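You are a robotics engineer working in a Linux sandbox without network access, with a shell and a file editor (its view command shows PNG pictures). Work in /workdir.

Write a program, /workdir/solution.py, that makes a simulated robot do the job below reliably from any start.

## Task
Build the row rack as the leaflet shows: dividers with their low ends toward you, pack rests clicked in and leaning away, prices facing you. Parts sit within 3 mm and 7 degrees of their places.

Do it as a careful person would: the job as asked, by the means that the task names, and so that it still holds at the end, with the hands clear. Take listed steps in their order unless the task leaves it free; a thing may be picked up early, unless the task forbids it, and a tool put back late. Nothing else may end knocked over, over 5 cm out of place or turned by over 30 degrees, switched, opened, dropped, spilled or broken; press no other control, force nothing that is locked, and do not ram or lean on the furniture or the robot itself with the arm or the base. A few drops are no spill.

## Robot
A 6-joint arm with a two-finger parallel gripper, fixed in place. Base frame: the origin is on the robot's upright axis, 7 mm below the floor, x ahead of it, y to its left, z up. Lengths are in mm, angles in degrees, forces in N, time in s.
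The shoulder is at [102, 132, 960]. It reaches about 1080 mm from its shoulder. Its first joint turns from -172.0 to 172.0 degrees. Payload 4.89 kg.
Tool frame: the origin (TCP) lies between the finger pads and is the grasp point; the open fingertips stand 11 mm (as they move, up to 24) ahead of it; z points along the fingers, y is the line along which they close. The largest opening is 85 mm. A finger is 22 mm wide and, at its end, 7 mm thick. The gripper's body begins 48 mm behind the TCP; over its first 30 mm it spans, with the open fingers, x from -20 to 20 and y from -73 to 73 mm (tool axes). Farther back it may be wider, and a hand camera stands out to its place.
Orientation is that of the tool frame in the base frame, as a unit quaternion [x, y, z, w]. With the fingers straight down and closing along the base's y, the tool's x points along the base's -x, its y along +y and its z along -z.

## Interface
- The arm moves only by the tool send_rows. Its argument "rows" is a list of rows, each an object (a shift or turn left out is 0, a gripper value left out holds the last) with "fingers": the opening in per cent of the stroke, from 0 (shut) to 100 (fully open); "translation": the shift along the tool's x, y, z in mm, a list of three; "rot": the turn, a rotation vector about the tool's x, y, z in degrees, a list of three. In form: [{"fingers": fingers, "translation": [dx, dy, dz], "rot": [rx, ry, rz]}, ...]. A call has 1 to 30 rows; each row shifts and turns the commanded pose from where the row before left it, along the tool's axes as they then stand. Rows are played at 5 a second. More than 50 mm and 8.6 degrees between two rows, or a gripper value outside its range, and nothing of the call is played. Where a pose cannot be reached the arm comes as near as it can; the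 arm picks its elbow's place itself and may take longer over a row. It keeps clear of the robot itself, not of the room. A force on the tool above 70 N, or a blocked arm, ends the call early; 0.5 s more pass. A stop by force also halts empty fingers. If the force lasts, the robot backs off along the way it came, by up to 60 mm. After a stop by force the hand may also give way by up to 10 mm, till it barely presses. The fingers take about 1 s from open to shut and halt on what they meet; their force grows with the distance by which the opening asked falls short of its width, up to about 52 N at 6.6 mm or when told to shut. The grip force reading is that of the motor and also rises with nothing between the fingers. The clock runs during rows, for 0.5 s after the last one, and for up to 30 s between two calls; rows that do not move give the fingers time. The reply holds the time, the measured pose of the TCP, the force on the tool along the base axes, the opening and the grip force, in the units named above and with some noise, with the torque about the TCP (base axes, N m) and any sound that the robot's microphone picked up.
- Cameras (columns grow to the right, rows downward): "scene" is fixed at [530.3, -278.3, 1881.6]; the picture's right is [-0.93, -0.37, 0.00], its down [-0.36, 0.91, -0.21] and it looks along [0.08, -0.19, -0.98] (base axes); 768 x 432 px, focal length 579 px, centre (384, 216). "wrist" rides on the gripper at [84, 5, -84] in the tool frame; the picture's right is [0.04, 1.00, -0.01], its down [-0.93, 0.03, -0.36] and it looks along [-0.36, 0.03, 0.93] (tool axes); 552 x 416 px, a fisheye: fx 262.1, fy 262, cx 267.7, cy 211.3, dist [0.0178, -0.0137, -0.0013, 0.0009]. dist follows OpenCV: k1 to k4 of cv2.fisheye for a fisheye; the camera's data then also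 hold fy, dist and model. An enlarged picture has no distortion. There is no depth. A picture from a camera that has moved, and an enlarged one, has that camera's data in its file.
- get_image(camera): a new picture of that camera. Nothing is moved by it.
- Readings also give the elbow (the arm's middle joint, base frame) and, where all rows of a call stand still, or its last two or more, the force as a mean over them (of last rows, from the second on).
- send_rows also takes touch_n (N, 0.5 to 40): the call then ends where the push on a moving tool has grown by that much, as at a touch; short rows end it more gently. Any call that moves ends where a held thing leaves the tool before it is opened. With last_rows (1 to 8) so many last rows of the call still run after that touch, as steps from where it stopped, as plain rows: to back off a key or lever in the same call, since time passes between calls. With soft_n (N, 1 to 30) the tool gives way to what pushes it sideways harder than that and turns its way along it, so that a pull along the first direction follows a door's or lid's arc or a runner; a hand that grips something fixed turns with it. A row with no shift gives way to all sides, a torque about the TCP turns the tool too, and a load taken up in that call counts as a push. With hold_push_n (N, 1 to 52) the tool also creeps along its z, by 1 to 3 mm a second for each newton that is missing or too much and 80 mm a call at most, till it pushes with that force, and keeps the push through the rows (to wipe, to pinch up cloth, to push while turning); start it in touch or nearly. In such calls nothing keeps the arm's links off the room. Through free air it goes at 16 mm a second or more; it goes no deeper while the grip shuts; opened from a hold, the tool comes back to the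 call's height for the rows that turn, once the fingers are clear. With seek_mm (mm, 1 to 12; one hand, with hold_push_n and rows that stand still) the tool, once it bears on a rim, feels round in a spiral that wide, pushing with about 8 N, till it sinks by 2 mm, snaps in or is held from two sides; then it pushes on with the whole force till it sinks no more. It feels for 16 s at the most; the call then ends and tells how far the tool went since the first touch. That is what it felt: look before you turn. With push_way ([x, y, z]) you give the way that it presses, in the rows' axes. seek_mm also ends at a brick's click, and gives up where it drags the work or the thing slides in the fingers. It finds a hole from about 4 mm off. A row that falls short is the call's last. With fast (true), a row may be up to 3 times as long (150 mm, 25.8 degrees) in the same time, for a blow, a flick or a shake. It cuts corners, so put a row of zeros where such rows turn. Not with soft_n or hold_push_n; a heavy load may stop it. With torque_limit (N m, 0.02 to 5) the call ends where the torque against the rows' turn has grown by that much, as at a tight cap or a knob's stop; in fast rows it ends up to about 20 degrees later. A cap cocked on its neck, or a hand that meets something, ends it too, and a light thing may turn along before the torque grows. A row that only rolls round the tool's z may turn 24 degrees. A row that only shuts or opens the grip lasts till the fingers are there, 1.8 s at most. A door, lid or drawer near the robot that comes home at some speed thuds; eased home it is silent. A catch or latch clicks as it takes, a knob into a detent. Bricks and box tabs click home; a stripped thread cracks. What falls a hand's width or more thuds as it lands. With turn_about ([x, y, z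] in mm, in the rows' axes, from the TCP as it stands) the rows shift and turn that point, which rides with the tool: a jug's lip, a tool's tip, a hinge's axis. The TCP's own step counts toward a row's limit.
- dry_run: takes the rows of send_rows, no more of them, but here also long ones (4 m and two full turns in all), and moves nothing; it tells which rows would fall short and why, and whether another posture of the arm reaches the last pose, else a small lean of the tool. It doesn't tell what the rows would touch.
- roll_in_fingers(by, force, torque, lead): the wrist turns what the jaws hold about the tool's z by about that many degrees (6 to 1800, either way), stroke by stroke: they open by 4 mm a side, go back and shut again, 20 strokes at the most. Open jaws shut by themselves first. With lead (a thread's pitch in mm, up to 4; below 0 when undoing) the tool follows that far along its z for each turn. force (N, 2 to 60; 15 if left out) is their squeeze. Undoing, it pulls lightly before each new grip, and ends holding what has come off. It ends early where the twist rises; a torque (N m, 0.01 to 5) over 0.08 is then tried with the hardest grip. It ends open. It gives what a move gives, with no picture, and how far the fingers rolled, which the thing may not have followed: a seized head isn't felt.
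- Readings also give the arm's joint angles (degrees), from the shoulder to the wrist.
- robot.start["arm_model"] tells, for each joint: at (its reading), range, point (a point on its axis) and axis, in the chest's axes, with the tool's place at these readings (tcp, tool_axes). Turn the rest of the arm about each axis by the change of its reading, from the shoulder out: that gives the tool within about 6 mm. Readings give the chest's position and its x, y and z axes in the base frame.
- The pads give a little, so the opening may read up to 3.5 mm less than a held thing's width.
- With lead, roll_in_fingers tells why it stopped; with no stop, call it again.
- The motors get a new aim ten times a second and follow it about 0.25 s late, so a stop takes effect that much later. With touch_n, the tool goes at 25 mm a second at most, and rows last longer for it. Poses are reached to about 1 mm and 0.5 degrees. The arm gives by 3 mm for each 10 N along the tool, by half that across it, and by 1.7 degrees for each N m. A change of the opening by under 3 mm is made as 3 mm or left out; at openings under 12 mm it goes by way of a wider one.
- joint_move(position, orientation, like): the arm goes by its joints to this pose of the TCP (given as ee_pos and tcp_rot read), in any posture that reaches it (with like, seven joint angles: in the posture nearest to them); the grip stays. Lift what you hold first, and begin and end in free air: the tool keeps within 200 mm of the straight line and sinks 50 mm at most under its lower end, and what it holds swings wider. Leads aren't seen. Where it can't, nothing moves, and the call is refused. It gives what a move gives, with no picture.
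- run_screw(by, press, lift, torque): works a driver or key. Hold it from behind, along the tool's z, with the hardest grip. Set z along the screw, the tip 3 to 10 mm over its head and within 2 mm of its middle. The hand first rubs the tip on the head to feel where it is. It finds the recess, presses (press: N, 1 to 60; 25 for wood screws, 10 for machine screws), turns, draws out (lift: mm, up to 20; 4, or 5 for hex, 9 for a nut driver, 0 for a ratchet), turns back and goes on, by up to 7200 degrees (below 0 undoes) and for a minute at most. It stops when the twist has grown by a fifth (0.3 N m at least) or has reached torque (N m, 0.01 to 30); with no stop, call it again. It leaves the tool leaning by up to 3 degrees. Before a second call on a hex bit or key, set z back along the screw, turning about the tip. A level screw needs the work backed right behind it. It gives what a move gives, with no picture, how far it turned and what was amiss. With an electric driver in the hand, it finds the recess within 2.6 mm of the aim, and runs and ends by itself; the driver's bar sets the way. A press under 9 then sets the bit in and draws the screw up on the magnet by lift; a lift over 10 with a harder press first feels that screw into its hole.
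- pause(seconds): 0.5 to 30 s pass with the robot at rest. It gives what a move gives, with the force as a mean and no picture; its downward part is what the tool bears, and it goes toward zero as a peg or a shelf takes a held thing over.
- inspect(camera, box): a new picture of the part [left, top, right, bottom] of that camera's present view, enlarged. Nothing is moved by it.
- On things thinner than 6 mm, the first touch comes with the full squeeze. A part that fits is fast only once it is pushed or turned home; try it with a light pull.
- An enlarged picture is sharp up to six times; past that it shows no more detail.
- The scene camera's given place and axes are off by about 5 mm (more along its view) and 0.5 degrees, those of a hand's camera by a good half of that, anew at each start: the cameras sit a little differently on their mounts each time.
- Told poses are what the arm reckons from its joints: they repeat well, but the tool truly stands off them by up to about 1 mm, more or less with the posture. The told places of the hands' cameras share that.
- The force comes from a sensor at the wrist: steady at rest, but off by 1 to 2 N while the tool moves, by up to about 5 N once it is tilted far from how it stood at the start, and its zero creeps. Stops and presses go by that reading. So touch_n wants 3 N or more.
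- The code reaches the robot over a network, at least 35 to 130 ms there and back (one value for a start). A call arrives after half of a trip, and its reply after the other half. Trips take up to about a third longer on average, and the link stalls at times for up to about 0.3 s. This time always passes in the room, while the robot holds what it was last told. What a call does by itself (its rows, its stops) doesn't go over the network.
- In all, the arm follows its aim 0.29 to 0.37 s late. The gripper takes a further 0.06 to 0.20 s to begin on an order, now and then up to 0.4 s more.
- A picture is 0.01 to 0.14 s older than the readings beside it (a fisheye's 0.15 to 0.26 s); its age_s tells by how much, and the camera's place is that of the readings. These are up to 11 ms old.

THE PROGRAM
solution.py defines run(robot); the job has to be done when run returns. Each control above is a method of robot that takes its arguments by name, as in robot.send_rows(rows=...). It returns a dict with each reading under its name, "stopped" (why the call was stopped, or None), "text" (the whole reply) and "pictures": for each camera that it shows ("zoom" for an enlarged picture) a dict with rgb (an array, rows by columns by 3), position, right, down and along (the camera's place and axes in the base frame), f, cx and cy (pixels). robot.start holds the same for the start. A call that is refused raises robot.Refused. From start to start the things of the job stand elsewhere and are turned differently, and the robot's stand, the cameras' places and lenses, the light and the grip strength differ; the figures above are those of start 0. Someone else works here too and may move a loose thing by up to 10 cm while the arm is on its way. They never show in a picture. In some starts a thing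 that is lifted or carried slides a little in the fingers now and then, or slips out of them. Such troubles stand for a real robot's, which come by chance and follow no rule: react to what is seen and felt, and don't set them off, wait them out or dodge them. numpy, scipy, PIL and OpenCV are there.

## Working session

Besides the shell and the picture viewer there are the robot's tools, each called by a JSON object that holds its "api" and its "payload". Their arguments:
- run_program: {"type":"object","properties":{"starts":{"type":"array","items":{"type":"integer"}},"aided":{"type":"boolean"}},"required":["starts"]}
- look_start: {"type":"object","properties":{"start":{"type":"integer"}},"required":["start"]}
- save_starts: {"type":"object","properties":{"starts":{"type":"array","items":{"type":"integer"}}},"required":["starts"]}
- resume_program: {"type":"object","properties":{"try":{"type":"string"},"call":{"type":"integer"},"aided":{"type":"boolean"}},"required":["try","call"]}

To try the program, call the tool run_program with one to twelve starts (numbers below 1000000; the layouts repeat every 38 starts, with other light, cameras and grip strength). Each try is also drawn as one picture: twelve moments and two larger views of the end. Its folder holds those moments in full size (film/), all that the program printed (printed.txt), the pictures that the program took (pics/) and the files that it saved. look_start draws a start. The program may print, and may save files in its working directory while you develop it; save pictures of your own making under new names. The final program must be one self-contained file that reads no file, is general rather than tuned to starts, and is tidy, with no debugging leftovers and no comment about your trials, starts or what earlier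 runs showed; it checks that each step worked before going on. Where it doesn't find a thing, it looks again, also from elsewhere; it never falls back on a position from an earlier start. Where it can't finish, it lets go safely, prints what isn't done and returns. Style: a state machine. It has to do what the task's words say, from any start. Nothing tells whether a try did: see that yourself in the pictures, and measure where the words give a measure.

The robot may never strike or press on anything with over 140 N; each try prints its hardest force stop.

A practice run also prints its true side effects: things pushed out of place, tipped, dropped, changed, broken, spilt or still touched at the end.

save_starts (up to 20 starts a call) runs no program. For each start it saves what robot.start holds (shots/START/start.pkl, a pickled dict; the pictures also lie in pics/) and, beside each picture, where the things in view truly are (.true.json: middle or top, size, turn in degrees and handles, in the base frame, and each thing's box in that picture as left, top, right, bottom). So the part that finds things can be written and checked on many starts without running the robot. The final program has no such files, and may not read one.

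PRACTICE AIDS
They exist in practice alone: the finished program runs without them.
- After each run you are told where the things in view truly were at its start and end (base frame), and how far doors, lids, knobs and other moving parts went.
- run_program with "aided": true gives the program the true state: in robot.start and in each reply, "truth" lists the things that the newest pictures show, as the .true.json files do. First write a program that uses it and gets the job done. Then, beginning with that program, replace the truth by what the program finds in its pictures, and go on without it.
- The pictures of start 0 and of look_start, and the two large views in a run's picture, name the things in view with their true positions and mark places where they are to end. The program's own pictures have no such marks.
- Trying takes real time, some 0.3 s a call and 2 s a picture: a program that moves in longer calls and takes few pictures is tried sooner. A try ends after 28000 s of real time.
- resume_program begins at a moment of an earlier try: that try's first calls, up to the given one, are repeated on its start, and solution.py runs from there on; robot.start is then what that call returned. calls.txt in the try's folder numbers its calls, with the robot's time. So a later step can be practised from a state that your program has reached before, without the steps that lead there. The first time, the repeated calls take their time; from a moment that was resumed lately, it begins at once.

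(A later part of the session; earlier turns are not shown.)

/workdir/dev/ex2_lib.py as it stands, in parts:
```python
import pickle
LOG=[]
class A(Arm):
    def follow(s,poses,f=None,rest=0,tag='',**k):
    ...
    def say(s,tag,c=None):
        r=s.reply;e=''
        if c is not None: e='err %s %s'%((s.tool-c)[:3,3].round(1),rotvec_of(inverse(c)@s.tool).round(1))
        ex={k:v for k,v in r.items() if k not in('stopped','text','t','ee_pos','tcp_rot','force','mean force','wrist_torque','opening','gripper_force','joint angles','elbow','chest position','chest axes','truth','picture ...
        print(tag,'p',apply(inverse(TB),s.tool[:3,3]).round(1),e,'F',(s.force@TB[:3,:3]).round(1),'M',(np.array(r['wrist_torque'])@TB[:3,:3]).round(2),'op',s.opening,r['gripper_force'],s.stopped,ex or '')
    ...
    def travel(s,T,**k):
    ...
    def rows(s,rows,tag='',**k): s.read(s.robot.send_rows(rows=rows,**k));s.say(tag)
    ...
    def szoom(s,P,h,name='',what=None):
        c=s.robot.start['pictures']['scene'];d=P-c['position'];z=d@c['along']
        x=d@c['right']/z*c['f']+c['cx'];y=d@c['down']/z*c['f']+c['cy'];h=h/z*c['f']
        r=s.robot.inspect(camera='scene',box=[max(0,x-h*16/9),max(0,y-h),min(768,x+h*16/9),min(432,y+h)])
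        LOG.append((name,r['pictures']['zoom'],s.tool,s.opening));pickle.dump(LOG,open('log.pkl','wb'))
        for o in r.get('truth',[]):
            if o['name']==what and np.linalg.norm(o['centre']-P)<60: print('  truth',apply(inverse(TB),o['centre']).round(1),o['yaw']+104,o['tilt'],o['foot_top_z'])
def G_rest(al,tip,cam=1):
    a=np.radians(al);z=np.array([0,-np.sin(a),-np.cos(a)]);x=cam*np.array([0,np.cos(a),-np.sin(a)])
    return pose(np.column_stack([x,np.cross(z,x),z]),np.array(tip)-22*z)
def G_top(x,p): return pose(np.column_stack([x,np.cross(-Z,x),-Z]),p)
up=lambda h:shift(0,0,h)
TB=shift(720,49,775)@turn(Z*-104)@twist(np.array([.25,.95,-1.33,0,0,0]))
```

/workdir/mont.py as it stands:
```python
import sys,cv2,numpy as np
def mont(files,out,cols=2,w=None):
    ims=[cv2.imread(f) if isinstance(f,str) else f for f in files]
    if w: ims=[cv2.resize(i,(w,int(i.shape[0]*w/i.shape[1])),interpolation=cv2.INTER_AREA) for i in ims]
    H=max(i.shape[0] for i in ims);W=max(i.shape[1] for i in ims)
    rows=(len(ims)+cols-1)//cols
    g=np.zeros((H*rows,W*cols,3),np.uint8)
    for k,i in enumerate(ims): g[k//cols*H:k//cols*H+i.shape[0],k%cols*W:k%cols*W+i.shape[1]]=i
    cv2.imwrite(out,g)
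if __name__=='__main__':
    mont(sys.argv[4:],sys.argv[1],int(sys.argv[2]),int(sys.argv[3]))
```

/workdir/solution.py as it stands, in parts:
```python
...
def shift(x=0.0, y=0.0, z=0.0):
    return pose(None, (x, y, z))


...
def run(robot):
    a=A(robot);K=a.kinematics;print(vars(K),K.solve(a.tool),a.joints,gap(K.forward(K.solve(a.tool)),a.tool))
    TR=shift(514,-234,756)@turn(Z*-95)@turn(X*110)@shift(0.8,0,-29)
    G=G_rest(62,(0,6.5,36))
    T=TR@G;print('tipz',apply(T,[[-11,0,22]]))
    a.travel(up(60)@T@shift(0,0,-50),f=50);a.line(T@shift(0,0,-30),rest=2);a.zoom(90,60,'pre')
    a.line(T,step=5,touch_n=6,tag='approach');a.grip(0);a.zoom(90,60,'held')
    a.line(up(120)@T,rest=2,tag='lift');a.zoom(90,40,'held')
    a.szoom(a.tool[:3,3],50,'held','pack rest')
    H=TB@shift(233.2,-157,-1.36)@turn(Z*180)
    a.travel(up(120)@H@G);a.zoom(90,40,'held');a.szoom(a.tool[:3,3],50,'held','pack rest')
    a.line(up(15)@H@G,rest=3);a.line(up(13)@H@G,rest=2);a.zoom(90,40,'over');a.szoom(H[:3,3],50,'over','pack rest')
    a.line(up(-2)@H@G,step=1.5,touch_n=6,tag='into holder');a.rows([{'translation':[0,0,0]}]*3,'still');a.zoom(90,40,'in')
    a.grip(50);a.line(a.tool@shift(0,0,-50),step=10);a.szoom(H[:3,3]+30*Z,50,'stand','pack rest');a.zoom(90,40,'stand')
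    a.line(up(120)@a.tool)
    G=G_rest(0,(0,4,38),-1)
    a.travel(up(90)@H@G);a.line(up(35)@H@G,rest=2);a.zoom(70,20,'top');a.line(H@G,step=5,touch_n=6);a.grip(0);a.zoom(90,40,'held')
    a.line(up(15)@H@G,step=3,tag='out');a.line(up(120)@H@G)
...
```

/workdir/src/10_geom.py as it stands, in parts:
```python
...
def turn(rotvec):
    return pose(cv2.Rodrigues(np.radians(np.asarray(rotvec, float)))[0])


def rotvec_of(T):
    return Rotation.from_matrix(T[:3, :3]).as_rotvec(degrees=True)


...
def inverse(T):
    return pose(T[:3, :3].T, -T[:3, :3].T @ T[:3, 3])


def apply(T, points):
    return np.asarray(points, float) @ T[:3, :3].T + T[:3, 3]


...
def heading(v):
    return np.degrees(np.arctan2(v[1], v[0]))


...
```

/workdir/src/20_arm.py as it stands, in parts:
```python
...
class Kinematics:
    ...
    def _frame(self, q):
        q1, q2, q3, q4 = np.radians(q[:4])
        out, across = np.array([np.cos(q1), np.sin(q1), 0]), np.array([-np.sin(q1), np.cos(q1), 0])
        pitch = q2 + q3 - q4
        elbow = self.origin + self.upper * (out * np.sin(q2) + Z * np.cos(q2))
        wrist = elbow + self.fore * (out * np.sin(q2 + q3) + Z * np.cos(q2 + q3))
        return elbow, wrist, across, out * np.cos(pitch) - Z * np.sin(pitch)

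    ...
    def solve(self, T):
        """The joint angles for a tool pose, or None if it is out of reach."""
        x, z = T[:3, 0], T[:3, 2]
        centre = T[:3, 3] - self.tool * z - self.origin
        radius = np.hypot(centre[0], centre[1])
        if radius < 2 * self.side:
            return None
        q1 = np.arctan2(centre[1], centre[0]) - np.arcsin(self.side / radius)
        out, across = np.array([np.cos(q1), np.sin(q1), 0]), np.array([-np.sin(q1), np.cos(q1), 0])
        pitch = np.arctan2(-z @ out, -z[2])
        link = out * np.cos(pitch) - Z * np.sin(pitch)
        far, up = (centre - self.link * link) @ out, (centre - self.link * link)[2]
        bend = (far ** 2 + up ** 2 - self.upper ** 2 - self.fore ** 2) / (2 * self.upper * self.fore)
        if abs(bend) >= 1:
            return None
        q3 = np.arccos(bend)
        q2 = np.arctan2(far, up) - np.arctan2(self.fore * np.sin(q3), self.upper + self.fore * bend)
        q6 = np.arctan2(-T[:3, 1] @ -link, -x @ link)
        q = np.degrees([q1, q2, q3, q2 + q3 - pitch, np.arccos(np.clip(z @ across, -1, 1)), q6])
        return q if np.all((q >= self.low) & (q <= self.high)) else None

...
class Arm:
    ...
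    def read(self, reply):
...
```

{"api": "run_program", "payload": {"starts": [4], "aided": true}}

```text
start 4: the program crashed; ended at 15 s after 9 calls; force stops 0; side effects: rr rest2 is still touched; picture: runs/008_start4/film.png
truly, at the start (base frame, mm): row divider middle [722.0, 314.0, 796.0], turned 166.0 degrees; row divider middle [711.0, 268.0, 796.0], turned 166.0 degrees; row divider middle [609.0, -139.0, 796.0], turned 166.0 degrees; row divider middle [598.0, -185.0, 796.0], turned 166.0 degrees; price fence middle [581.0, 84.0, 782.0], turned 76.0 degrees; price fence middle [552.0, -32.0, 782.0], turned 76.0 degrees; price fence middle [610.0, 199.0, 782.0], turned 76.0 degrees; pack rest middle [815.0, 351.0, 761.0], turned -156.0 degrees; pack rest middle [675.0, -209.0, 764.0], turned 158.0 degrees; pack rest middle [514.0, -234.0, 756.0], turned -95.0 degrees; yellow t-shirt middle [689.0, -409.0, 786.0], its own corners (two of the hem, then the upper outer ends) [[610.0, -379.0, 750.0], [703.0, -384.0, 750.0], [681.0, -511.0, 750.0], [651.0, -322.0, 750.0]], the middle of its top edge [758.0, -497.0, 756.0], 17% lying open
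truly, at the end (base frame, mm): row divider middle [722.0, 314.0, 796.0], turned 166.0 degrees; row divider middle [711.0, 268.0, 796.0], turned 166.0 degrees; row divider middle [609.0, -139.0, 796.0], turned 166.0 degrees; row divider middle [598.0, -185.0, 796.0], turned 166.0 degrees; price fence middle [581.0, 84.0, 782.0], turned 76.0 degrees; price fence middle [552.0, -32.0, 782.0], turned 76.0 degrees; price fence middle [610.0, 199.0, 782.0], turned 76.0 degrees; pack rest middle [815.0, 351.0, 761.0], turned -156.0 degrees; pack rest middle [675.0, -209.0, 764.0], turned 158.0 degrees; pack rest middle [514.0, -234.0, 875.0], turned -95.0 degrees; yellow t-shirt middle [689.0, -409.0, 786.0], its own corners (two of the hem, then the upper outer ends) [[610.0, -379.0, 750.0], [703.0, -384.0, 750.0], [681.0, -511.0, 750.0], [651.0, -322.0, 750.0]], the middle of its top edge [758.0, -497.0, 756.0], 17% lying open; row rack parts board middle [688.0, 57.0, 761.0], turned -104.0 degrees; row rack base middle [720.0, 49.0, 766.0], turned -104.0 degrees
{'origin': array([ 60. ,   0. , 960.1]), 'upper': np.float64(424.9679978056982), 'fore': np.float64(392.0954092238104), 'side': np.float64(134.01759424444205), 'link': np.float64(100.03016362102764), 'tool': np.float64(242.02567797444289), 'low': array([-167.5,  -92.5,   14. ,  -63.5,   18. , -172.5]), 'high': array([167.5, 109.5, 161.5, 270.5, 162. , 172.5])} [-54.27551268  -5.65585721 110.45242315 104.88959528  90.06690861
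 -54.275567  ] [-54.3  -5.7 110.4 104.8  90.  -54.3] (np.float64(8.038873388460929e-14), np.float64(1.2040673590988837e-14))
tipz [[ 497.83035853 -233.38839555  751.53926795]]
q [-72.  13. 155. 192.  47. 123.]
 p [ 334.1 -194.3   94.6] err [-0.4  0.8  0.4] [ 0.2 -0.2 -0. ] F [-0.8  0.3  1.5] M [-0.23 -0.11 -0.11] op 50.3 0.1 None {"joints allow a turn about the tool's z of": [50.0, -290.0]}
 p [ 332.2 -178.9   21.1] err [0.2 0.2 0.3] [-0.4  0.1  0.1] F [-1.1 -0.2  2.1] M [-0.27 -0.16 -0.16] op 50.3 0.1 None {"joints allow a turn about the tool's z of": [40.0, -300.0]}
approach p [ 3.295e+02 -1.564e+02 -3.000e-01] err [ 0.5 -0.7 -1. ] [ 0.1  0.1 -0.2] F [-1.4 -0.1  1.8] M [-0.25 -0.19 -0.17] op 50.3 0.0 None {"joints allow a turn about the tool's z of": [40.0, -300.0]}
grip p [ 329.5 -156.7    0. ]  F [-1.2 -0.4  2.1] M [-0.25 -0.17 -0.15] op 34.4 41.6 None {"joints allow a turn about the tool's z of": [40.0, -300.0]}
lift p [ 329.4 -156.5  121.2] err [ 0.4 -0.6  0.5] [ 0.2 -0.2 -0. ] F [-1.   0.1  0.4] M [-0.16 -0.1  -0.13] op 34.0 42.0 None {"joints allow a turn about the tool's z of": [40.0, -300.0]}
  truth [ 324.2 -132.4  101.3] 9.0 106 [849.0, 900.0]
Traceback (most recent call last):
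  File "solution.py", line 295, in run
    a.travel(up(120)@H@G);a.zoom(90,40,'held');a.szoom(a.tool[:3,3],50,'held','pack rest')
    ~~~~~~~~^^^^^^^^^^^^^
  File "solution.py", line 259, in travel
    K=s.kinematics;q0=K.solve(s.tool);q1=K.solve(T);print('q',q1.round())
                                                              ^^^^^^^^
AttributeError: 'NoneType' object has no attribute 'round'
```

```bash
cd /workdir; sed -i 's/if radius < 2 \* self.side:/if radius < 1.5 * self.side:/' src/20_arm.py solution.py
python3 - <<'EOF'
import re
for f in ('solution.py','dev/ex2_lib.py'):
    s=open(f).read()
    s=s.replace("'truth','pictures')}","'truth','pictures') and 'joints allow' not in k}")
    s=s.replace("import pickle\nLOG","import pickle\nnp.set_printoptions(suppress=True)\nLOG")
    s=s.replace("G_rest(62,(0,6.5,36))","G_rest(52,(0,6.5,30))")
    s=s.replace("    H=TB@shift(233.2","    a.read(robot.pause(seconds=5));a.szoom(a.tool[:3,3],50,'held','pack rest')\n    H=TB@shift(233.2")
    open(f,'w').write(s)
EOF
```

```text
(no output)
```

{"api": "run_program", "payload": {"starts": [4], "aided": true}}

```text
start 4: the program ran to its end; ended at 156 s after 93 calls; force stops 0; side effects: none; picture: runs/009_start4/film.png
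truly, at the start (base frame, mm): row divider middle [722.0, 314.0, 796.0], turned 166.0 degrees; row divider middle [711.0, 268.0, 796.0], turned 166.0 degrees; row divider middle [609.0, -139.0, 796.0], turned 166.0 degrees; row divider middle [598.0, -185.0, 796.0], turned 166.0 degrees; price fence middle [581.0, 84.0, 782.0], turned 76.0 degrees; price fence middle [552.0, -32.0, 782.0], turned 76.0 degrees; price fence middle [610.0, 199.0, 782.0], turned 76.0 degrees; pack rest middle [815.0, 351.0, 761.0], turned -156.0 degrees; pack rest middle [675.0, -209.0, 764.0], turned 158.0 degrees; pack rest middle [514.0, -234.0, 756.0], turned -95.0 degrees; yellow t-shirt middle [689.0, -409.0, 786.0], its own corners (two of the hem, then the upper outer ends) [[610.0, -379.0, 750.0], [703.0, -384.0, 750.0], [681.0, -511.0, 750.0], [651.0, -322.0, 750.0]], the middle of its top edge [758.0, -497.0, 756.0], 17% lying open
truly, at the end (base frame, mm): row divider middle [722.0, 314.0, 796.0], turned 166.0 degrees; row divider middle [711.0, 268.0, 796.0], turned 166.0 degrees; row divider middle [711.0, -1.0, 800.0], turned -14.0 degrees; row divider middle [598.0, -185.0, 796.0], turned 166.0 degrees; price fence middle [694.0, 159.0, 786.0], turned -104.0 degrees; price fence middle [552.0, -32.0, 782.0], turned 76.0 degrees; price fence middle [610.0, 199.0, 782.0], turned 76.0 degrees; pack rest middle [815.0, 351.0, 761.0], turned -156.0 degrees; pack rest middle [675.0, -209.0, 764.0], turned 158.0 degrees; pack rest middle [514.0, -234.0, 756.0], turned -95.0 degrees; row rack base middle [720.0, 49.0, 766.0], turned -104.0 degrees; row rack parts board middle [688.0, 57.0, 761.0], turned -104.0 degrees; row rack leaflet middle [948.0, -10.0, 883.0],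 turned -105.0 degrees
 row's line, as far along as the tool got"}
still p [50.6 22.8 68.9]  F [-1.3 -1.9  1.3] M [-0.13  0.13 -0.06] op 3.7 38.0 None 
grip p [51.  23.8 68.7]  F [-0.4 -0.8  0.7] M [ 0.03 -0.01  0.  ] op 20.0 0.0 None 
 p [ 51.   23.  168.3] err [-0.8  0.2 -0.4] [-0.  -0.1 -0. ] F [ 0.3 -0.  -0.3] M [ 0.    0.03 -0.01] op 20.0 0.1 None 
  truth [49.5  2.2 26.3] 90.0 0 [764.0, 835.0]
q [ -6.  13. 114. 127.  90.  98.]
 p [   0.8 -142.7  124.5] err [ 0.4 -0.9  0.5] [-0.4 -0.3 -0.4] F [0.3 0.4 0. ] M [-0.11  0.02  0.01] op 20.0 0.0 None 
 p [   0.1 -144.4   63.8] err [-1.1  0.2 -0.2] [ 0.1 -0.1  0.2] F [0.3 0.4 0.3] M [-0.04  0.04  0.03] op 20.0 0.0 None 
 p [  -0.3 -143.7   33.7] err [-0.3  0.4 -0.3] [ 0.1 -0.1  0.2] F [0.3 0.4 0.5] M [-0.05  0.04  0.01] op 20.0 0.1 None 
grip p [   0.2 -142.6   33.9]  F [ 0.3 -0.1  0.4] M [0.03 0.06 0.01] op 3.7 37.8 None 
out p [  -0.3 -143.4   53.8] err [-0.   0.3 -0.2] [ 0.1 -0.1 -0.4] F [ 0.3  0.3 -0.7] M [-0.03  0.05 -0.01] op 3.7 37.4 None 
 p [   1.  -144.6  154.3] err [-1.5 -0.7  0.3] [-0.2  0.3  0.2] F [-0.1  0.5 -0.4] M [-0.06 -0.02  0.  ] op 3.7 37.4 None 
q [ -1.  52.  41.  49.  81. -81.]
 p [-101.6  -51.8  185.9] err [ 0.1  0.4 -0.1] [-0.  -0.1  0. ] F [ 0.5  0.4 -1.9] M [-0.26  0.03 -0.07] op 3.7 37.3 None 
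  truth [-101.4  -78.7  159.3] 0.0 45 [916.0, 950.0]
q [  2.  26.  89. 116.  90. -74.]
 p [-101.3  -51.6  155.9] err [ 0.2  0.1 -0.1] [ 0.2  0.1 -0.4] F [0.1 0.8 0. ] M [-0.1   0.    0.01] op 3.7 37.4 None 
 p [-101.7  -51.7   52.2] err [ 0.2  0.5 -0.8] [-0.1 -0.1  0.2] F [-1.6  0.2  0.6] M [0.   0.19 0.02] op 3.7 37.7 None 
 p [-101.4  -51.8   51.7] err [-0.   0.3  0.7] [-0.  -0.3 -0.2] F [-2.5  0.7  0.7] M [-0.01  0.17 -0.06] op 3.7 37.2 None 
into slot p [-101.2  -51.6   49.8] err [ 0.2 -0.  18.8] [-0.  -0.3 -0.4] F [-1.1  1.1  1.1] M [-0.07  0.15  0.01] op 3.7 38.0 stopped in row 5: the force on the tool changed by as much as was asked; the commanded pose now lies on the row's line, as far along as the tool got {'stopped in row 5': "the force on the tool changed by as much as was asked; the commanded pose now lies on the row's line, as far along as the tool got"}
still p [-101.3  -51.7   49.8]  F [-0.8  1.   1.2] M [-0.07  0.11  0.  ] op 3.7 37.5 None 
grip p [-100.4  -52.3   49.9]  F [-0.1  0.2  0.5] M [-0.    0.06  0.03] op 20.0 0.0 None 
 p [-100.3  -52.7  149.5] err [-0.4  0.  -0.4] [ 0.2 -0.   0. ] F [ 0.1 -0.2 -0.1] M [0.02 0.01 0.02] op 20.0 0.1 None 
  truth [-100.7  -52.8   12.3] 0.0 0 [764.0, 808.0]
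```

```bash
cd /workdir; d=$(ls -d runs/*/ | tail -1); tail -n +3 $d/printed.txt | head -75| cut -c1-200
```

```text
tipz [[ 504.97255698 -234.01325694  752.43745283]]
q [-77.  28. 158. 213.  36. 121.]
 p [ 334.8 -195.7   86.4] err [0.  0.2 0.2] [-0.1  0.1 -0.2] F [-1.2 -0.1  1.6] M [-0.19 -0.12 -0.2 ] op 50.3 0.1 None 
 p [ 331.9 -179.1   16.9] err [-0.   0.5  1.3] [ 0.4 -0.2  0.3] F [-1.3 -0.   1.7] M [-0.29 -0.17 -0.22] op 50.3 0.1 None 
approach p [ 332.  -179.2   17. ] err [-25.5   2.6  17.3] [ 0.3 -0.2  0.4] F [-1.4  0.1  1.6] M [-0.31 -0.17 -0.19] op 50.3 0.1 None {'out of reach, approached as far as the arm can': "row 1 (row 1: t
grip p [ 332.  -179.2   17. ]  F [-1.3 -0.1  1.6] M [-0.3  -0.17 -0.21] op 0.0 30.9 None 
lift p [ 328.2 -154.   119.8] err [-0.2  0.2  0.1] [-0.1 -0.  -0.3] F [-1.4 -0.2  0.7] M [-0.11 -0.18 -0.27] op 0.0 31.7 None 
q [-51.   3. 158. 207.  62. -25.]
 p [ 232.9 -180.9  161.8] err [ 0.   0.3 -0.4] [ 0.1 -0.2  0.1] F [-0.7  0.1  1.4] M [-0.24 -0.12 -0.14] op 0.0 31.2 None 
 p [ 233.3 -181.4   57.2] err [-0.6 -0.   0. ] [-0.1  0.  -0.1] F [-1.1 -0.2  1.7] M [-0.25 -0.11 -0.17] op 0.0 30.8 None 
 p [ 233.7 -180.4   55.2] err [ 0.3 -0.6  0. ] [ 0.3 -0.2  0.2] F [-1.  -0.3  1.8] M [-0.29 -0.1  -0.15] op 0.0 30.5 None 
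into holder p [ 233.5 -181.1   41.8] err [-0.3 -0.2  1.6] [-0.1  0.  -0.1] F [-0.6  0.2  2.2] M [-0.34 -0.07 -0.09] op 0.0 31.9 None 
still p [ 233.4 -181.2   41.8]  F [-0.8  0.1  2. ] M [-0.33 -0.11 -0.14] op 0.0 31.8 None 
grip p [ 233.4 -181.2   41.8]  F [-0.8  0.1  2. ] M [-0.33 -0.08 -0.1 ] op 50.7 0.0 None 
 p [ 233.4 -181.2   41.8] err [ 38.3  -9.4 -30.8] [0. 0. 0.] F [-0.7  0.1  2.1] M [-0.35 -0.1  -0.1 ] op 50.7 0.0 None {'out of reach, approached as far as the arm can': "row 1 (row 1: the arm would m
 p [ 233.1 -181.4  162.1] err [-0.1  0.3  0.3] [0. 0. 0.] F [-0.7  0.   1.1] M [-0.2  -0.1  -0.14] op 50.7 0.0 None 
q [-34.   3. 121. 124.  90. 160.]
 p [ 233.7 -159.9  148.6] err [ 1.  -0.8 -0. ] [ 0.3 -0.2 -0.2] F [ 0.2  0.3 -0.3] M [-0.08  0.01  0.02] op 50.7 0.0 None 
 p [ 232.7 -161.3   93.2] err [-0.1  0.6 -0.4] [-0.2  0.   0.1] F [0.1 0.4 0.2] M [-0.03 -0.02  0.01] op 50.3 0.1 None 
 p [ 233.5 -161.7   59.5] err [-0.7 -0.1  0.9] [-0.2  0.   0.1] F [0.4 0.6 0.7] M [-0.13  0.05  0.02] op 50.3 0.1 None 
grip p [ 233.5 -161.7   59.5]  F [0.4 0.6 0.7] M [-0.14  0.08  0.01] op 0.0 33.2 None 
out p [ 234.  -160.7   72.9] err [ 0.1 -0.8 -0.7] [ 0.6 -0.2  0.1] F [ 0.7  0.3 -0.2] M [-0.08  0.09  0.  ] op 0.0 34.0 None 
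 p [ 232.4 -161.6  178.8] err [-0.4  0.9  0.2] [-0.  -0.1 -0.3] F [ 0.   0.2 -0.4] M [-0.03  0.01  0.01] op 0.0 33.6 None 
q [ -8.  29.  82. 111.  90.   6.]
 p [  0.6  23.3 179.8] err [ 0.6 -0.8 -0.2] [0.3 0.2 0.3] F [ 0.7 -0.   0.2] M [0.02 0.17 0.02] op 0.0 34.0 None 
 p [-0.2 23.  74.5] err [ 0.5  0.1 -0.5] [ 0.1 -0.4 -0.1] F [0.4 0.2 0.6] M [-0.01  0.07  0.04] op 0.0 34.1 None 
 p [-0.2 23.2 73.5] err [0.7 0.  0.5] [-0.1  0.1 -0.1] F [0.4 0.2 0.7] M [-0.06  0.02  0.01] op 0.0 33.7 None 
into socket p [ 0.1 21.7 57.8] err [-0.8  0.1 -0.2] [-0.1  0.1 -0.1] F [0.  0.2 0.6] M [-0.02  0.    0.02] op 0.0 33.6 None 
still p [ 0.1 21.8 57.9]  F [0.3 0.1 0.6] M [0.   0.03 0.  ] op 0.0 34.0 None 
push p [-0.  21.4 56.3]  F [0.3 0.2 0.6] M [-0.01  0.04  0.01] op 0.0 33.7 None 
push p [-0.1 21.3 54.8]  F [0.3 0.2 0.5] M [-0.02  0.03  0.02] op 0.0 33.5 None 
push p [ 0.  21.2 53.4]  F [0.6 0.  0.6] M [-0.    0.06  0.02] op 0.0 34.0 None 
push p [-0.2 21.2 51.7]  F [ 0.2 -0.   0.3] M [0.   0.02 0.01] op 0.0 33.8 None 
push p [-0.5 21.4 50.2]  F [0.4 0.1 0.3] M [-0.01  0.04  0.01] op 0.0 33.8 None 
push p [-0.5 21.4 49. ]  F [ 0.3 -0.1  0.4] M [0.03 0.06 0.01] op 0.0 33.5 None 
push p [-0.2 21.3 47. ]  F [0.4 0.4 0.1] M [-0.05  0.08  0.01] op 0.0 34.3 None 
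push p [-0.1 21.2 46. ]  F [0.7 0.3 0.5] M [-0.02  0.09  0.01] op 0.0 34.0 None 
push p [-0.1 21.5 43.9]  F [0.4 0.6 0.5] M [-0.08  0.06  0.  ] op 0.0 33.8 None 
push p [-0.3 21.4 43. ]  F [0.3 0.4 0.5] M [-0.04  0.05  0.01] op 0.0 33.5 None 
push p [-0.3 21.3 41.2]  F [0.2 0.3 0. ] M [-0.03  0.04  0.02] op 0.0 33.8 None 
push p [-0.2 21.2 39.9]  F [ 0.3 -0.   0.4] M [0.01 0.05 0.01] op 0.0 34.3 None 
still p [-0.2 21.2 39.9]  F [ 0.4 -0.   0.4] M [-0.03  0.07  0.01] op 0.0 33.5 None 
relax p [ 0.1 22.1 59.8] err [-0.4  0.  -0.2] [-0.1  0.  -0.1] F [ 0.6  0.  -0.7] M [-0.03  0.08  0.  ] op 0.0 33.3 None 
grip p [ 0.2 22.2 60.1]  F [ 0.4  0.  -0.5] M [ 0.    0.06 -0.01] op 50.0 0.0 None 
 p [  0.   22.  159.4] err [-0.2  0.2 -0.7] [0. 0. 0.] F [ 0.7  0.1 -0.4] M [-0.01  0.09  0.03] op 50.0 0.0 None 
q [-28.  15. 111. 126.  90. 166.]
 p [208.9 -82.3 125.2] err [0.3 0.8 1.2] [-0.1 -0.2  0.4] F [0.1 0.1 0.6] M [-0.01 -0.01  0.01] op 20.0 0.1 None 
 p [210.7 -82.4  83.9] err [-0.3 -0.9 -0.1] [-0.1 -0.2 -0.2] F [0.3 0.3 0.5] M [ 0.    0.02 -0.01] op 20.0 0.0 None 
 p [209.6 -82.4  54.1] err [0.  0.2 0.1] [ 0.1  0.5 -0.2] F [0.4 0.1 0.5] M [-0.01  0.06  0.01] op 20.0 0.0 None 
grip p [209.8 -82.4  54. ]  F [0.7 0.2 0.5] M [-0.03 -0.04 -0.05] op 4.1 37.0 None 
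out p [209.6 -82.8  74.3] err [-0.4  0.3  0.3] [-0.2 -0.1  0.3] F [ 0.3  0.3 -0.8] M [-0.05  0.03  0.  ] op 4.1 38.0 None 
 p [210.  -81.6 174.4] err [ 0.7 -0.4  0.4] [ 0.5 -0.1  0.1] F [ 0.7 -0.1 -0.7] M [ 0.    0.07 -0.01] op 4.1 38.1 None 
q [  3.  38.  71.  90. 137.  26.]
 p [ 49.9  22.5 204.6] err [-0.6  0.9 -1.4] [ 0.3 -0.2 -0.1] F [-0.5 -0.1  0.2] M [ 0.01 -0.09 -0.02] op 4.1 37.2 None 
  truth [ 76.4   1.7 182.3] 92.0 51 [931.0, 981.0]
q [-12.  27.  85. 112.  90.   2.]
 p [ 50.9  23.  176.2] err [-0.3 -0.2  0.2] [-0.1 -0.1 -0.2] F [ 0.2  0.1 -0.4] M [0.01 0.11 0.02] op 4.1 37.7 None 
 p [50.3 22.8 73.2] err [-0.4  0.4  0.2] [-0.1  0.1  0.3] F [ 0.3  0.1 -0.3] M [0.02 0.03 0.02] op 4.1 37.3 None 
 p [50.7 23.7 71.3] err [ 0.4 -0.2  0.3] [-0.2  0.1  0. ] F [-0.7  0.   0.6] M [-0.04  0.12 -0.05] op 4.1 37.5 None 
into slot p [50.5 22.7 68.8] err [-0.5  0.2 17.8] [-0.2  0.1  0. ] F [-0.8 -0.2  0.9] M [-0.02  0.08 -0.06] op 3.7 37.1 stopped in row 5: the force on the tool changed by as much as was asked; the com
still p [50.6 22.8 68.9]  F [-1.3 -1.9  1.3] M [-0.13  0.13 -0.06] op 3.7 38.0 None 
grip p [51.  23.8 68.7]  F [-0.4 -0.8  0.7] M [ 0.03 -0.01  0.  ] op 20.0 0.0 None 
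 p [ 51.   23.  168.3] err [-0.8  0.2 -0.4] [-0.  -0.1 -0. ] F [ 0.3 -0.  -0.3] M [ 0.    0.03 -0.01] op 20.0 0.1 None 
  truth [49.5  2.2 26.3] 90.0 0 [764.0, 835.0]
q [ -6.  13. 114. 127.  90.  98.]
 p [   0.8 -142.7  124.5] err [ 0.4 -0.9  0.5] [-0.4 -0.3 -0.4] F [0.3 0.4 0. ] M [-0.11  0.02  0.01] op 20.0 0.0 None 
 p [   0.1 -144.4   63.8] err [-1.1  0.2 -0.2] [ 0.1 -0.1  0.2] F [0.3 0.4 0.3] M [-0.04  0.04  0.03] op 20.0 0.0 None 
 p [  -0.3 -143.7   33.7] err [-0.3  0.4 -0.3] [ 0.1 -0.1  0.2] F [0.3 0.4 0.5] M [-0.05  0.04  0.01] op 20.0 0.1 None 
grip p [   0.2 -142.6   33.9]  F [ 0.3 -0.1  0.4] M [0.03 0.06 0.01] op 3.7 37.8 None 
out p [  -0.3 -143.4   53.8] err [-0.   0.3 -0.2] [ 0.1 -0.1 -0.4] F [ 0.3  0.3 -0.7] M [-0.03  0.05 -0.01] op 3.7 37.4 None 
 p [   1.  -144.6  154.3] err [-1.5 -0.7  0.3] [-0.2  0.3  0.2] F [-0.1  0.5 -0.4] M [-0.06 -0.02  0.  ] op 3.7 37.4 None 
q [ -1.  52.  41.  49.  81. -81.]
 p [-101.6  -51.8  185.9] err [ 0.1  0.4 -0.1] [-0.  -0.1  0. ] F [ 0.5  0.4 -1.9] M [-0.26  0.03 -0.07] op 3.7 37.3 None 
  truth [-101.4  -78.7  159.3] 0.0 45 [916.0, 950.0]
q [  2.  26.  89. 116.  90. -74.]
```

```bash
cd /workdir; d=runs/009_start4; grep -o "out of reach.*" $d/printed.txt; python3 -c "
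import pickle
from mont import mont
L=pickle.load(open('$d/log.pkl','rb'));L0=pickle.load(open('runs/008_start4/log.pkl','rb'))
print([(i,l[0]) for i,l in enumerate(L)],[(i,l[0]) for i,l in enumerate(L0)])
c=lambda l:l[1]['rgb'][:,:,::-1] if l[1]['rgb'].shape[1]==552 else l[1]['rgb'][:,108:660,::-1]
mont([c(L0[i]) for i in (1,2,3)]+[c(l) for l in L[-6:]],'pics/m.png',3,480)
"
```

```text
out of reach, approached as far as the arm can': "row 1 (row 1: the arm would meet the robot's body; short by 4.0 mm and 0.0 degrees)"}
out of reach, approached as far as the arm can': "row 1 (row 1: the arm would meet the robot's body; short by 10.0 mm and 0.0 degrees)"}
[(0, 'pre'), (1, 'held'), (2, 'held'), (3, 'held'), (4, 'held'), (5, 'held'), (6, 'held'), (7, 'over'), (8, 'over'), (9, 'in'), (10, 'stand'), (11, 'stand'), (12, 'top'), (13, 'held'), (14, 'over'), (15, 'over'), (16, 'in'), (17, 'done'), (18, 'div'), (19, 'over'), (20, 'done'), (21, 'fence'), (22, 'over'), (23, 'done')] [(0, 'pre'), (1, 'held'), (2, 'held'), (3, 'held')]
```

View /workdir/pics/m.png

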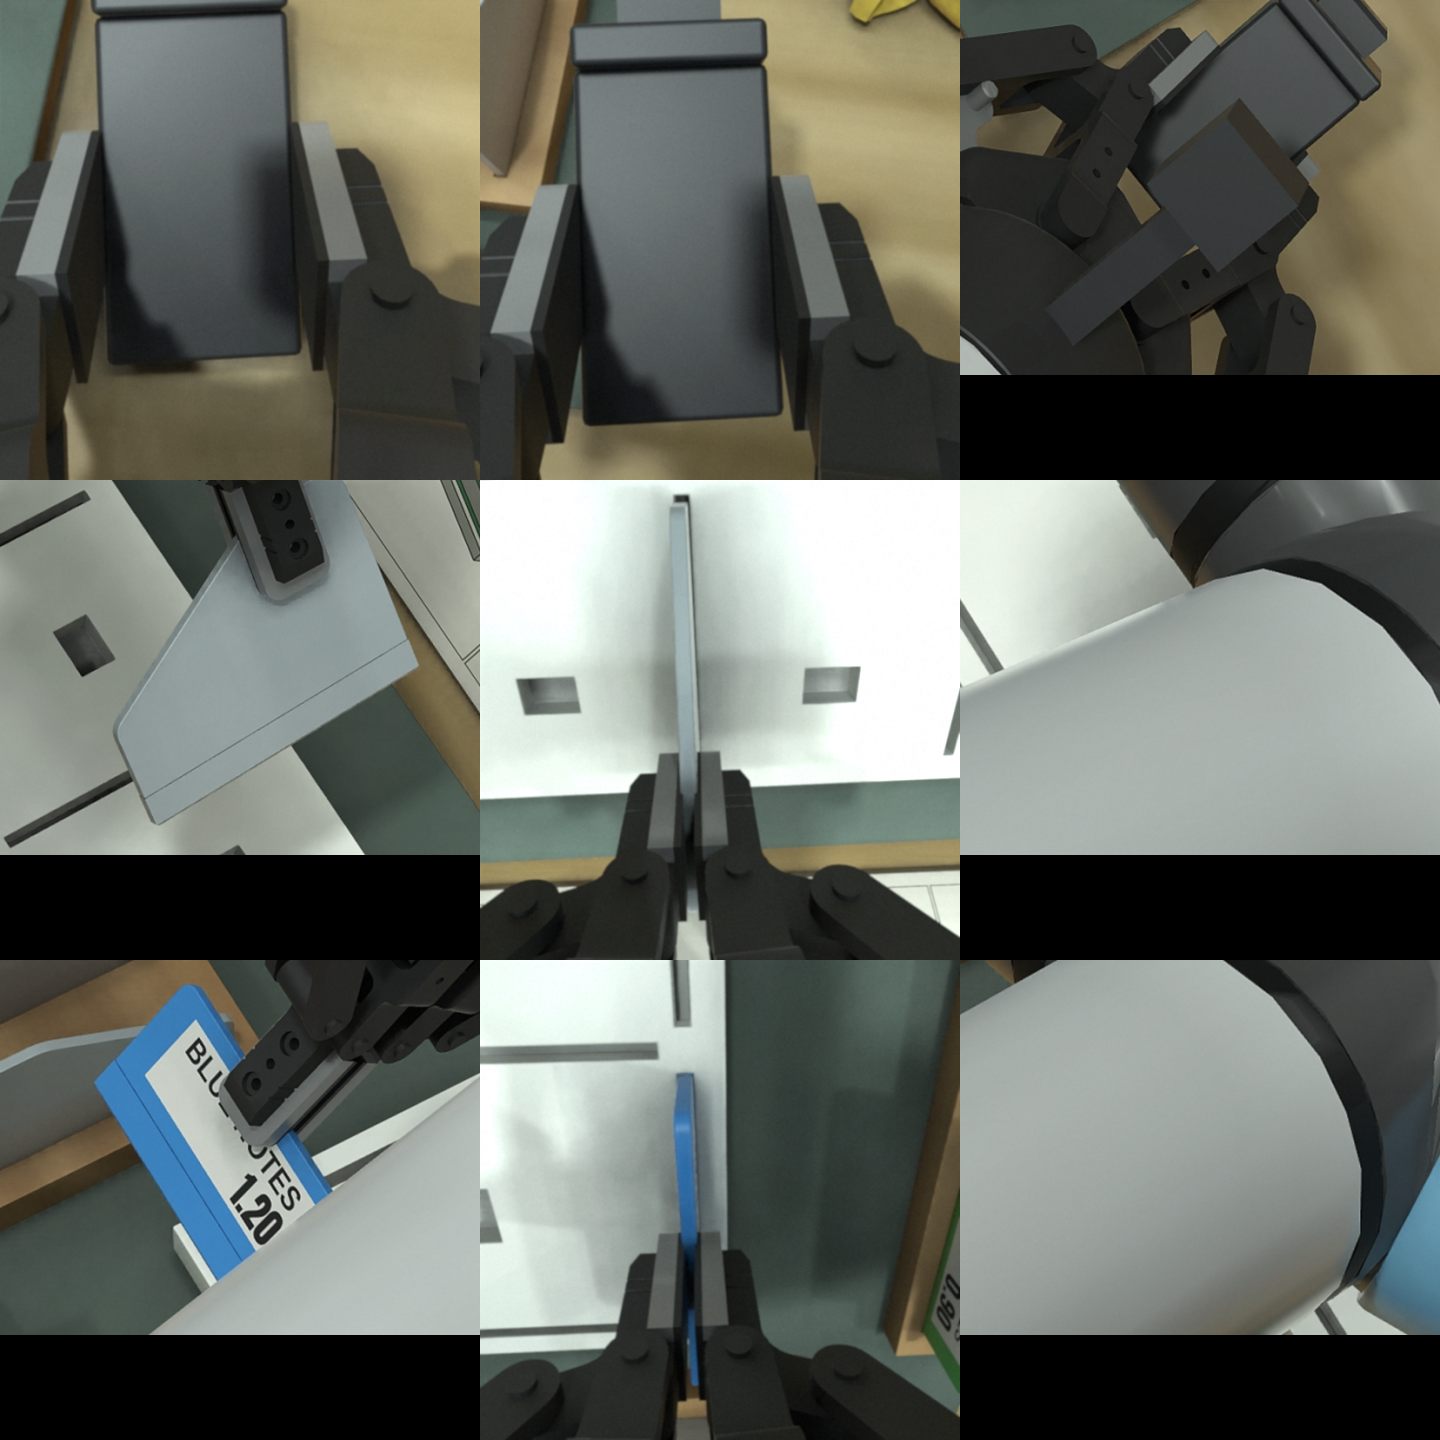

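```bash
cd /workdir; cat > dev/layouts.py <<'EOF'
exec(open('/workdir/src/10_geom.py').read())
import json,pickle
def layout(s):
    t=json.load(open(f'/workdir/shots/{s%38}/pics/000_scene.true.json'))['things']
    D=[o for o in t if o['name']=='row divider']
    P=np.array([o['centre'] for o in D]);a=P[P[:,1].argmax()];b=P[P[:,1].argmin()];k=np.linalg.norm(b-a)/514
    c=P.mean(0) if s%38!=24 else (a+b)/2
    c[2]=(sum(D[0]['foot_top_z'])+D[0]['centre'][2])/3-20.6*k
    return shift(*c)@turn(Z*heading(b-a))@shift(0,62*k,0),k,t
EOF
python3 - <<'EOF'
exec(open('/workdir/dev/layouts.py').read())
H=[(layout(s)[0]@shift(*np.array([233.2,-157,-1.4])*layout(s)[1])).round(4).tolist() for s in range(38)]
src=''.join(open(f).read() for f in ('src/10_geom.py','src/20_arm.py','dev/ex2_lib.py'))+'HS=%r\n'%H+'''
def run(robot):
    a=A(robot);K=a.kinematics;K.high[2]=170;K.side_=1
    a.travel(TB@G_top(-Y,(233,-157,250)))
    hs=sorted(enumerate(np.array(HS)),key=lambda h:np.hypot(h[1][0,3]-60,h[1][1,3]))
    first=True
    for s,H in hs[:17]:
        out=[]
        for al in (40,45,50,55,60):
            T=H@turn(Z*180)@G_rest(al,(0,6.5,36));c=a.tool;rows=[]
            for P in (up(150)@T,T):
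                D=inverse(c)@P;rows.append(dict(translation=D[:3,3].tolist(),rot=rotvec_of(D).tolist()));c=P
            r=robot.dry_run(rows=rows)
            if first or (s==hs[16][0] and al==40): print({k:v for k,v in r.items() if k!='truth'});first=False
            q=K.solve(T)
            if q is None: out.append((al,None,'short' in r['text']));continue
            w=K._frame(q)[1]-K.origin
            out.append((al,int(np.hypot(*w[:2])),int(w[2]),int(q[0]),'BAD' if 'short by' in r['text'] else 'ok'))
        print(s,int(np.hypot(H[0,3]-60,H[1,3])),out)
    for d in [(.3,0,0)]*4+[(-.3,0,0)]*4+[(0,.3,0)]*4+[(0,-.3,0)]*4+[(20,0,0),(-20,0,0),(0,20,0),(0,-20,0),(0,0,20),(0,0,-20),(0,0,20),(0,0,-20)]:
        a.read(robot.send_rows(rows=[dict(translation=d)]));print(d,apply(inverse(TB),a.tool[:3,3]).round(1),end=' ')
'''
open('solution.py','w').write(src)
EOF
```

```text
(no output)
```

{"api": "run_program", "payload": {"starts": [4], "aided": true}}

```text
start 4: the program ran to its end; ended at 33 s after 110 calls; force stops 0; side effects: none; picture: runs/010_start4/film.png
truly, at the start (base frame, mm): row divider middle [722.0, 314.0, 796.0], turned 166.0 degrees; row divider middle [711.0, 268.0, 796.0], turned 166.0 degrees; row divider middle [609.0, -139.0, 796.0], turned 166.0 degrees; row divider middle [598.0, -185.0, 796.0], turned 166.0 degrees; price fence middle [581.0, 84.0, 782.0], turned 76.0 degrees; price fence middle [552.0, -32.0, 782.0], turned 76.0 degrees; price fence middle [610.0, 199.0, 782.0], turned 76.0 degrees; pack rest middle [815.0, 351.0, 761.0], turned -156.0 degrees; pack rest middle [675.0, -209.0, 764.0], turned 158.0 degrees; pack rest middle [514.0, -234.0, 756.0], turned -95.0 degrees; yellow t-shirt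 middle [689.0, -409.0, 786.0], its own corners (two of the hem, then the upper outer ends) [[610.0, -379.0, 750.0], [703.0, -384.0, 750.0], [681.0, -511.0, 750.0], [651.0, -322.0, 750.0]], the middle of its top edge [758.0, -497.0, 756.0], 17% lying open
truly, at the end (base frame, mm): row divider middle [722.0, 314.0, 796.0], turned 166.0 degrees; row divider middle [711.0, 268.0, 796.0], turned 166.0 degrees; row divider middle [609.0, -139.0, 796.0], turned 166.0 degrees; row divider middle [598.0, -185.0, 796.0], turned 166.0 degrees; price fence middle [581.0, 84.0, 782.0], turned 76.0 degrees; price fence middle [552.0, -32.0, 782.0], turned 76.0 degrees; price fence middle [610.0, 199.0, 782.0], turned 76.0 degrees; pack rest middle [815.0, 351.0, 761.0], turned -156.0 degrees; pack rest middle [675.0, -209.0, 764.0], turned 158.0 degrees; pack rest middle [514.0, -234.0, 756.0], turned -95.0 degrees; row rack parts board middle [688.0, 57.0, 761.0], turned -104.0 degrees; row rack base middle [720.0, 49.0, 766.0], turned -104.0 degrees; yellow t-shirt middle [689.0, -409.0, 786.0], its own corners (two of the hem, then the upper outer ends) [[610.0, -379.0, 750.0], [703.0, -384.0, 750.0], [681.0, -511.0, 750.0], [651.0, -322.0, 750.0]], the middle of its top edge [758.0, -497.0, 756.0], 17% lying open
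-8, -42, 'ok'), (45, 173, -29, -45, 'ok'), (50, 160, -51, -47, 'ok'), (55, 149, -75, -49, 'BAD'), (60, 140, -99, -52, 'BAD')]
30 480 [(40, 193, -18, -31, 'ok'), (45, 178, -40, -33, 'ok'), (50, 166, -63, -35, 'ok'), (55, 156, -86, -37, 'ok'), (60, 147, -111, -38, 'BAD')]
17 495 [(40, 219, 0, -51, 'ok'), (45, 205, -19, -54, 'ok'), (50, 193, -39, -57, 'ok'), (55, 183, -61, -59, 'ok'), (60, 174, -84, -62, 'ok')]
8 501 [(40, 216, -18, -30, 'ok'), (45, 202, -40, -32, 'ok'), (50, 190, -62, -34, 'ok'), (55, 180, -86, -36, 'ok'), (60, 172, -110, -38, 'BAD')]
23 504 [(40, 224, -11, -23, 'ok'), (45, 211, -33, -23, 'ok'), (50, 201, -56, -24, 'ok'), (55, 192, -80, -25, 'ok'), (60, 186, -104, -26, 'ok')]
13 512 [(40, 232, 0, -61, 'ok'), (45, 218, -21, -64, 'ok'), (50, 206, -42, -66, 'ok'), (55, 197, -66, -68, 'ok'), (60, 189, -90, -70, 'ok')]
32 522 [(40, 239, -21, -71, 'ok'), (45, 226, -43, -73, 'ok'), (50, 214, -66, -75, 'ok'), (55, 205, -89, -76, 'ok'), (60, 197, -114, -78, 'BAD')]
19 530 [(40, 256, -1, -50, 'ok'), (45, 243, -22, -53, 'ok'), (50, 232, -43, -55, 'ok'), (55, 222, -66, -57, 'ok'), (60, 215, -91, -59, 'ok')]
22 538 [(40, 257, -15, -71, 'ok'), (45, 243, -36, -73, 'ok'), (50, 232, -59, -74, 'ok'), (55, 222, -83, -76, 'ok'), (60, 216, -108, -78, 'BAD')]
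3 544 [(40, 263, -21, -79, 'ok'), (45, 249, -42, -81, 'ok'), (50, 238, -65, -83, 'ok'), (55, 229, -89, -84, 'ok'), (60, 222, -113, -85, 'BAD')]
{'stopped': None, 'text': 'every row is in reach', 'every row is in reach': '', 'pictures': {}}
7 544 [(40, 264, -8, -72, 'ok'), (45, 251, -30, -74, 'ok'), (50, 240, -52, -75, 'ok'), (55, 231, -76, -77, 'ok'), (60, 224, -101, -79, 'BAD')]
(0.3, 0, 0) [ 232.7 -157.3  250.4] (0.3, 0, 0) [ 232.7 -157.3  250.4] (0.3, 0, 0) [ 232.7 -157.3  250.4] (0.3, 0, 0) [ 232.9 -158.2  250.3] (-0.3, 0, 0) [ 232.8 -158.1  250.2] (-0.3, 0, 0) [ 232.8 -158.1  250.3] (-0.3, 0, 0) [ 232.6 -157.2  250.4] (-0.3, 0, 0) [ 232.6 -157.2  250.4] (0, 0.3, 0) [ 232.6 -157.2  250.4] (0, 0.3, 0) [ 232.6 -157.2  250.4] (0, 0.3, 0) [ 231.8 -156.7  250.6] (0, 0.3, 0) [ 231.8 -156.7  250.6] (0, -0.3, 0) [ 231.8 -156.7  250.6] (0, -0.3, 0) [ 231.8 -156.7  250.6] (0, -0.3, 0) [ 232.8 -157.3  250.6] (0, -0.3, 0) [ 232.8 -157.3  250.6] (20, 0, 0) [ 232.6 -177.2  250. ] (-20, 0, 0) [ 232.8 -157.1  250.6] (0, 20, 0) [ 213.1 -156.9  250.4] (0, -20, 0) [ 232.7 -157.4  250.7] (0, 0, 20) [ 232.8 -157.   230.4] (0, 0, -20) [ 232.7 -156.9  250.5] (0, 0, 20) [ 233.  -157.2  230.1] (0, 0, -20) [ 232.7 -156.9  250.5]
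```

```bash
cd /workdir; d=$(ls -d runs/*/ | tail -1); head -12 $d/printed.txt | cut -c1-900
```

```text
q [-34.  -3. 110. 108.  90. -20.]
 p [ 232.7 -157.3  250.4] err [-0.3  0.4  0.4] [-0.2 -0.1 -0.1] F [-0.3  0.4  0.2] M [0.02 0.07 0.01] op 85.1 0.1 None 
{'stopped': None, 'text': 'every row is in reach', 'every row is in reach': '', 'pictures': {}}
15 458 [(40, 167, -24, -15, 'ok'), (45, 153, -45, -17, 'ok'), (50, 140, -68, -19, 'BAD'), (55, 129, -91, -21, 'BAD'), (60, None, True)]
31 460 [(40, 169, -19, -31, 'ok'), (45, 153, -40, -34, 'ok'), (50, 140, -63, -36, 'BAD'), (55, 128, -86, -39, 'BAD'), (60, None, True)]
14 467 [(40, 177, -12, -41, 'ok'), (45, 162, -33, -43, 'ok'), (50, 149, -55, -46, 'ok'), (55, 137, -78, -49, 'BAD'), (60, 128, -102, -51, 'BAD')]
28 468 [(40, 178, -25, -20, 'ok'), (45, 163, -46, -22, 'ok'), (50, 150, -68, -24, 'ok'), (55, 139, -92, -26, 'BAD'), (60, None, True)]
4 472 [(40, 183, -6, -45, 'ok'), (45, 168, -27, -47, 'ok'), (50, 155, -50, -50, 'ok'), (55, 144, -73, -52, 'BAD'), (60, 136, -98, -54, 'BAD')]
27 472 [(40, 183, -23, -38, 'ok'), (45, 169, -45, -40, 'ok'), (50, 156, -67, -42, 'ok'), (55, 145, -91, -44, 'BAD'), (60, None, True)]
1 476 [(40, 187, -8, -42, 'ok'), (45, 173, -29, -45, 'ok'), (50, 160, -51, -47, 'ok'), (55, 149, -75, -49, 'BAD'), (60, 140, -99, -52, 'BAD')]
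30 480 [(40, 193, -18, -31, 'ok'), (45, 178, -40, -33, 'ok'), (50, 166, -63, -35, 'ok'), (55, 156, -86, -37, 'ok'), (60, 147, -111, -38, 'BAD')]
17 495 [(40, 219, 0, -51, 'ok'), (45, 205, -19, -54, 'ok'), (50, 193, -39, -57, 'ok'), (55, 183, -61, -59, 'ok'), (60, 174, -84, -62, 'ok')]
```

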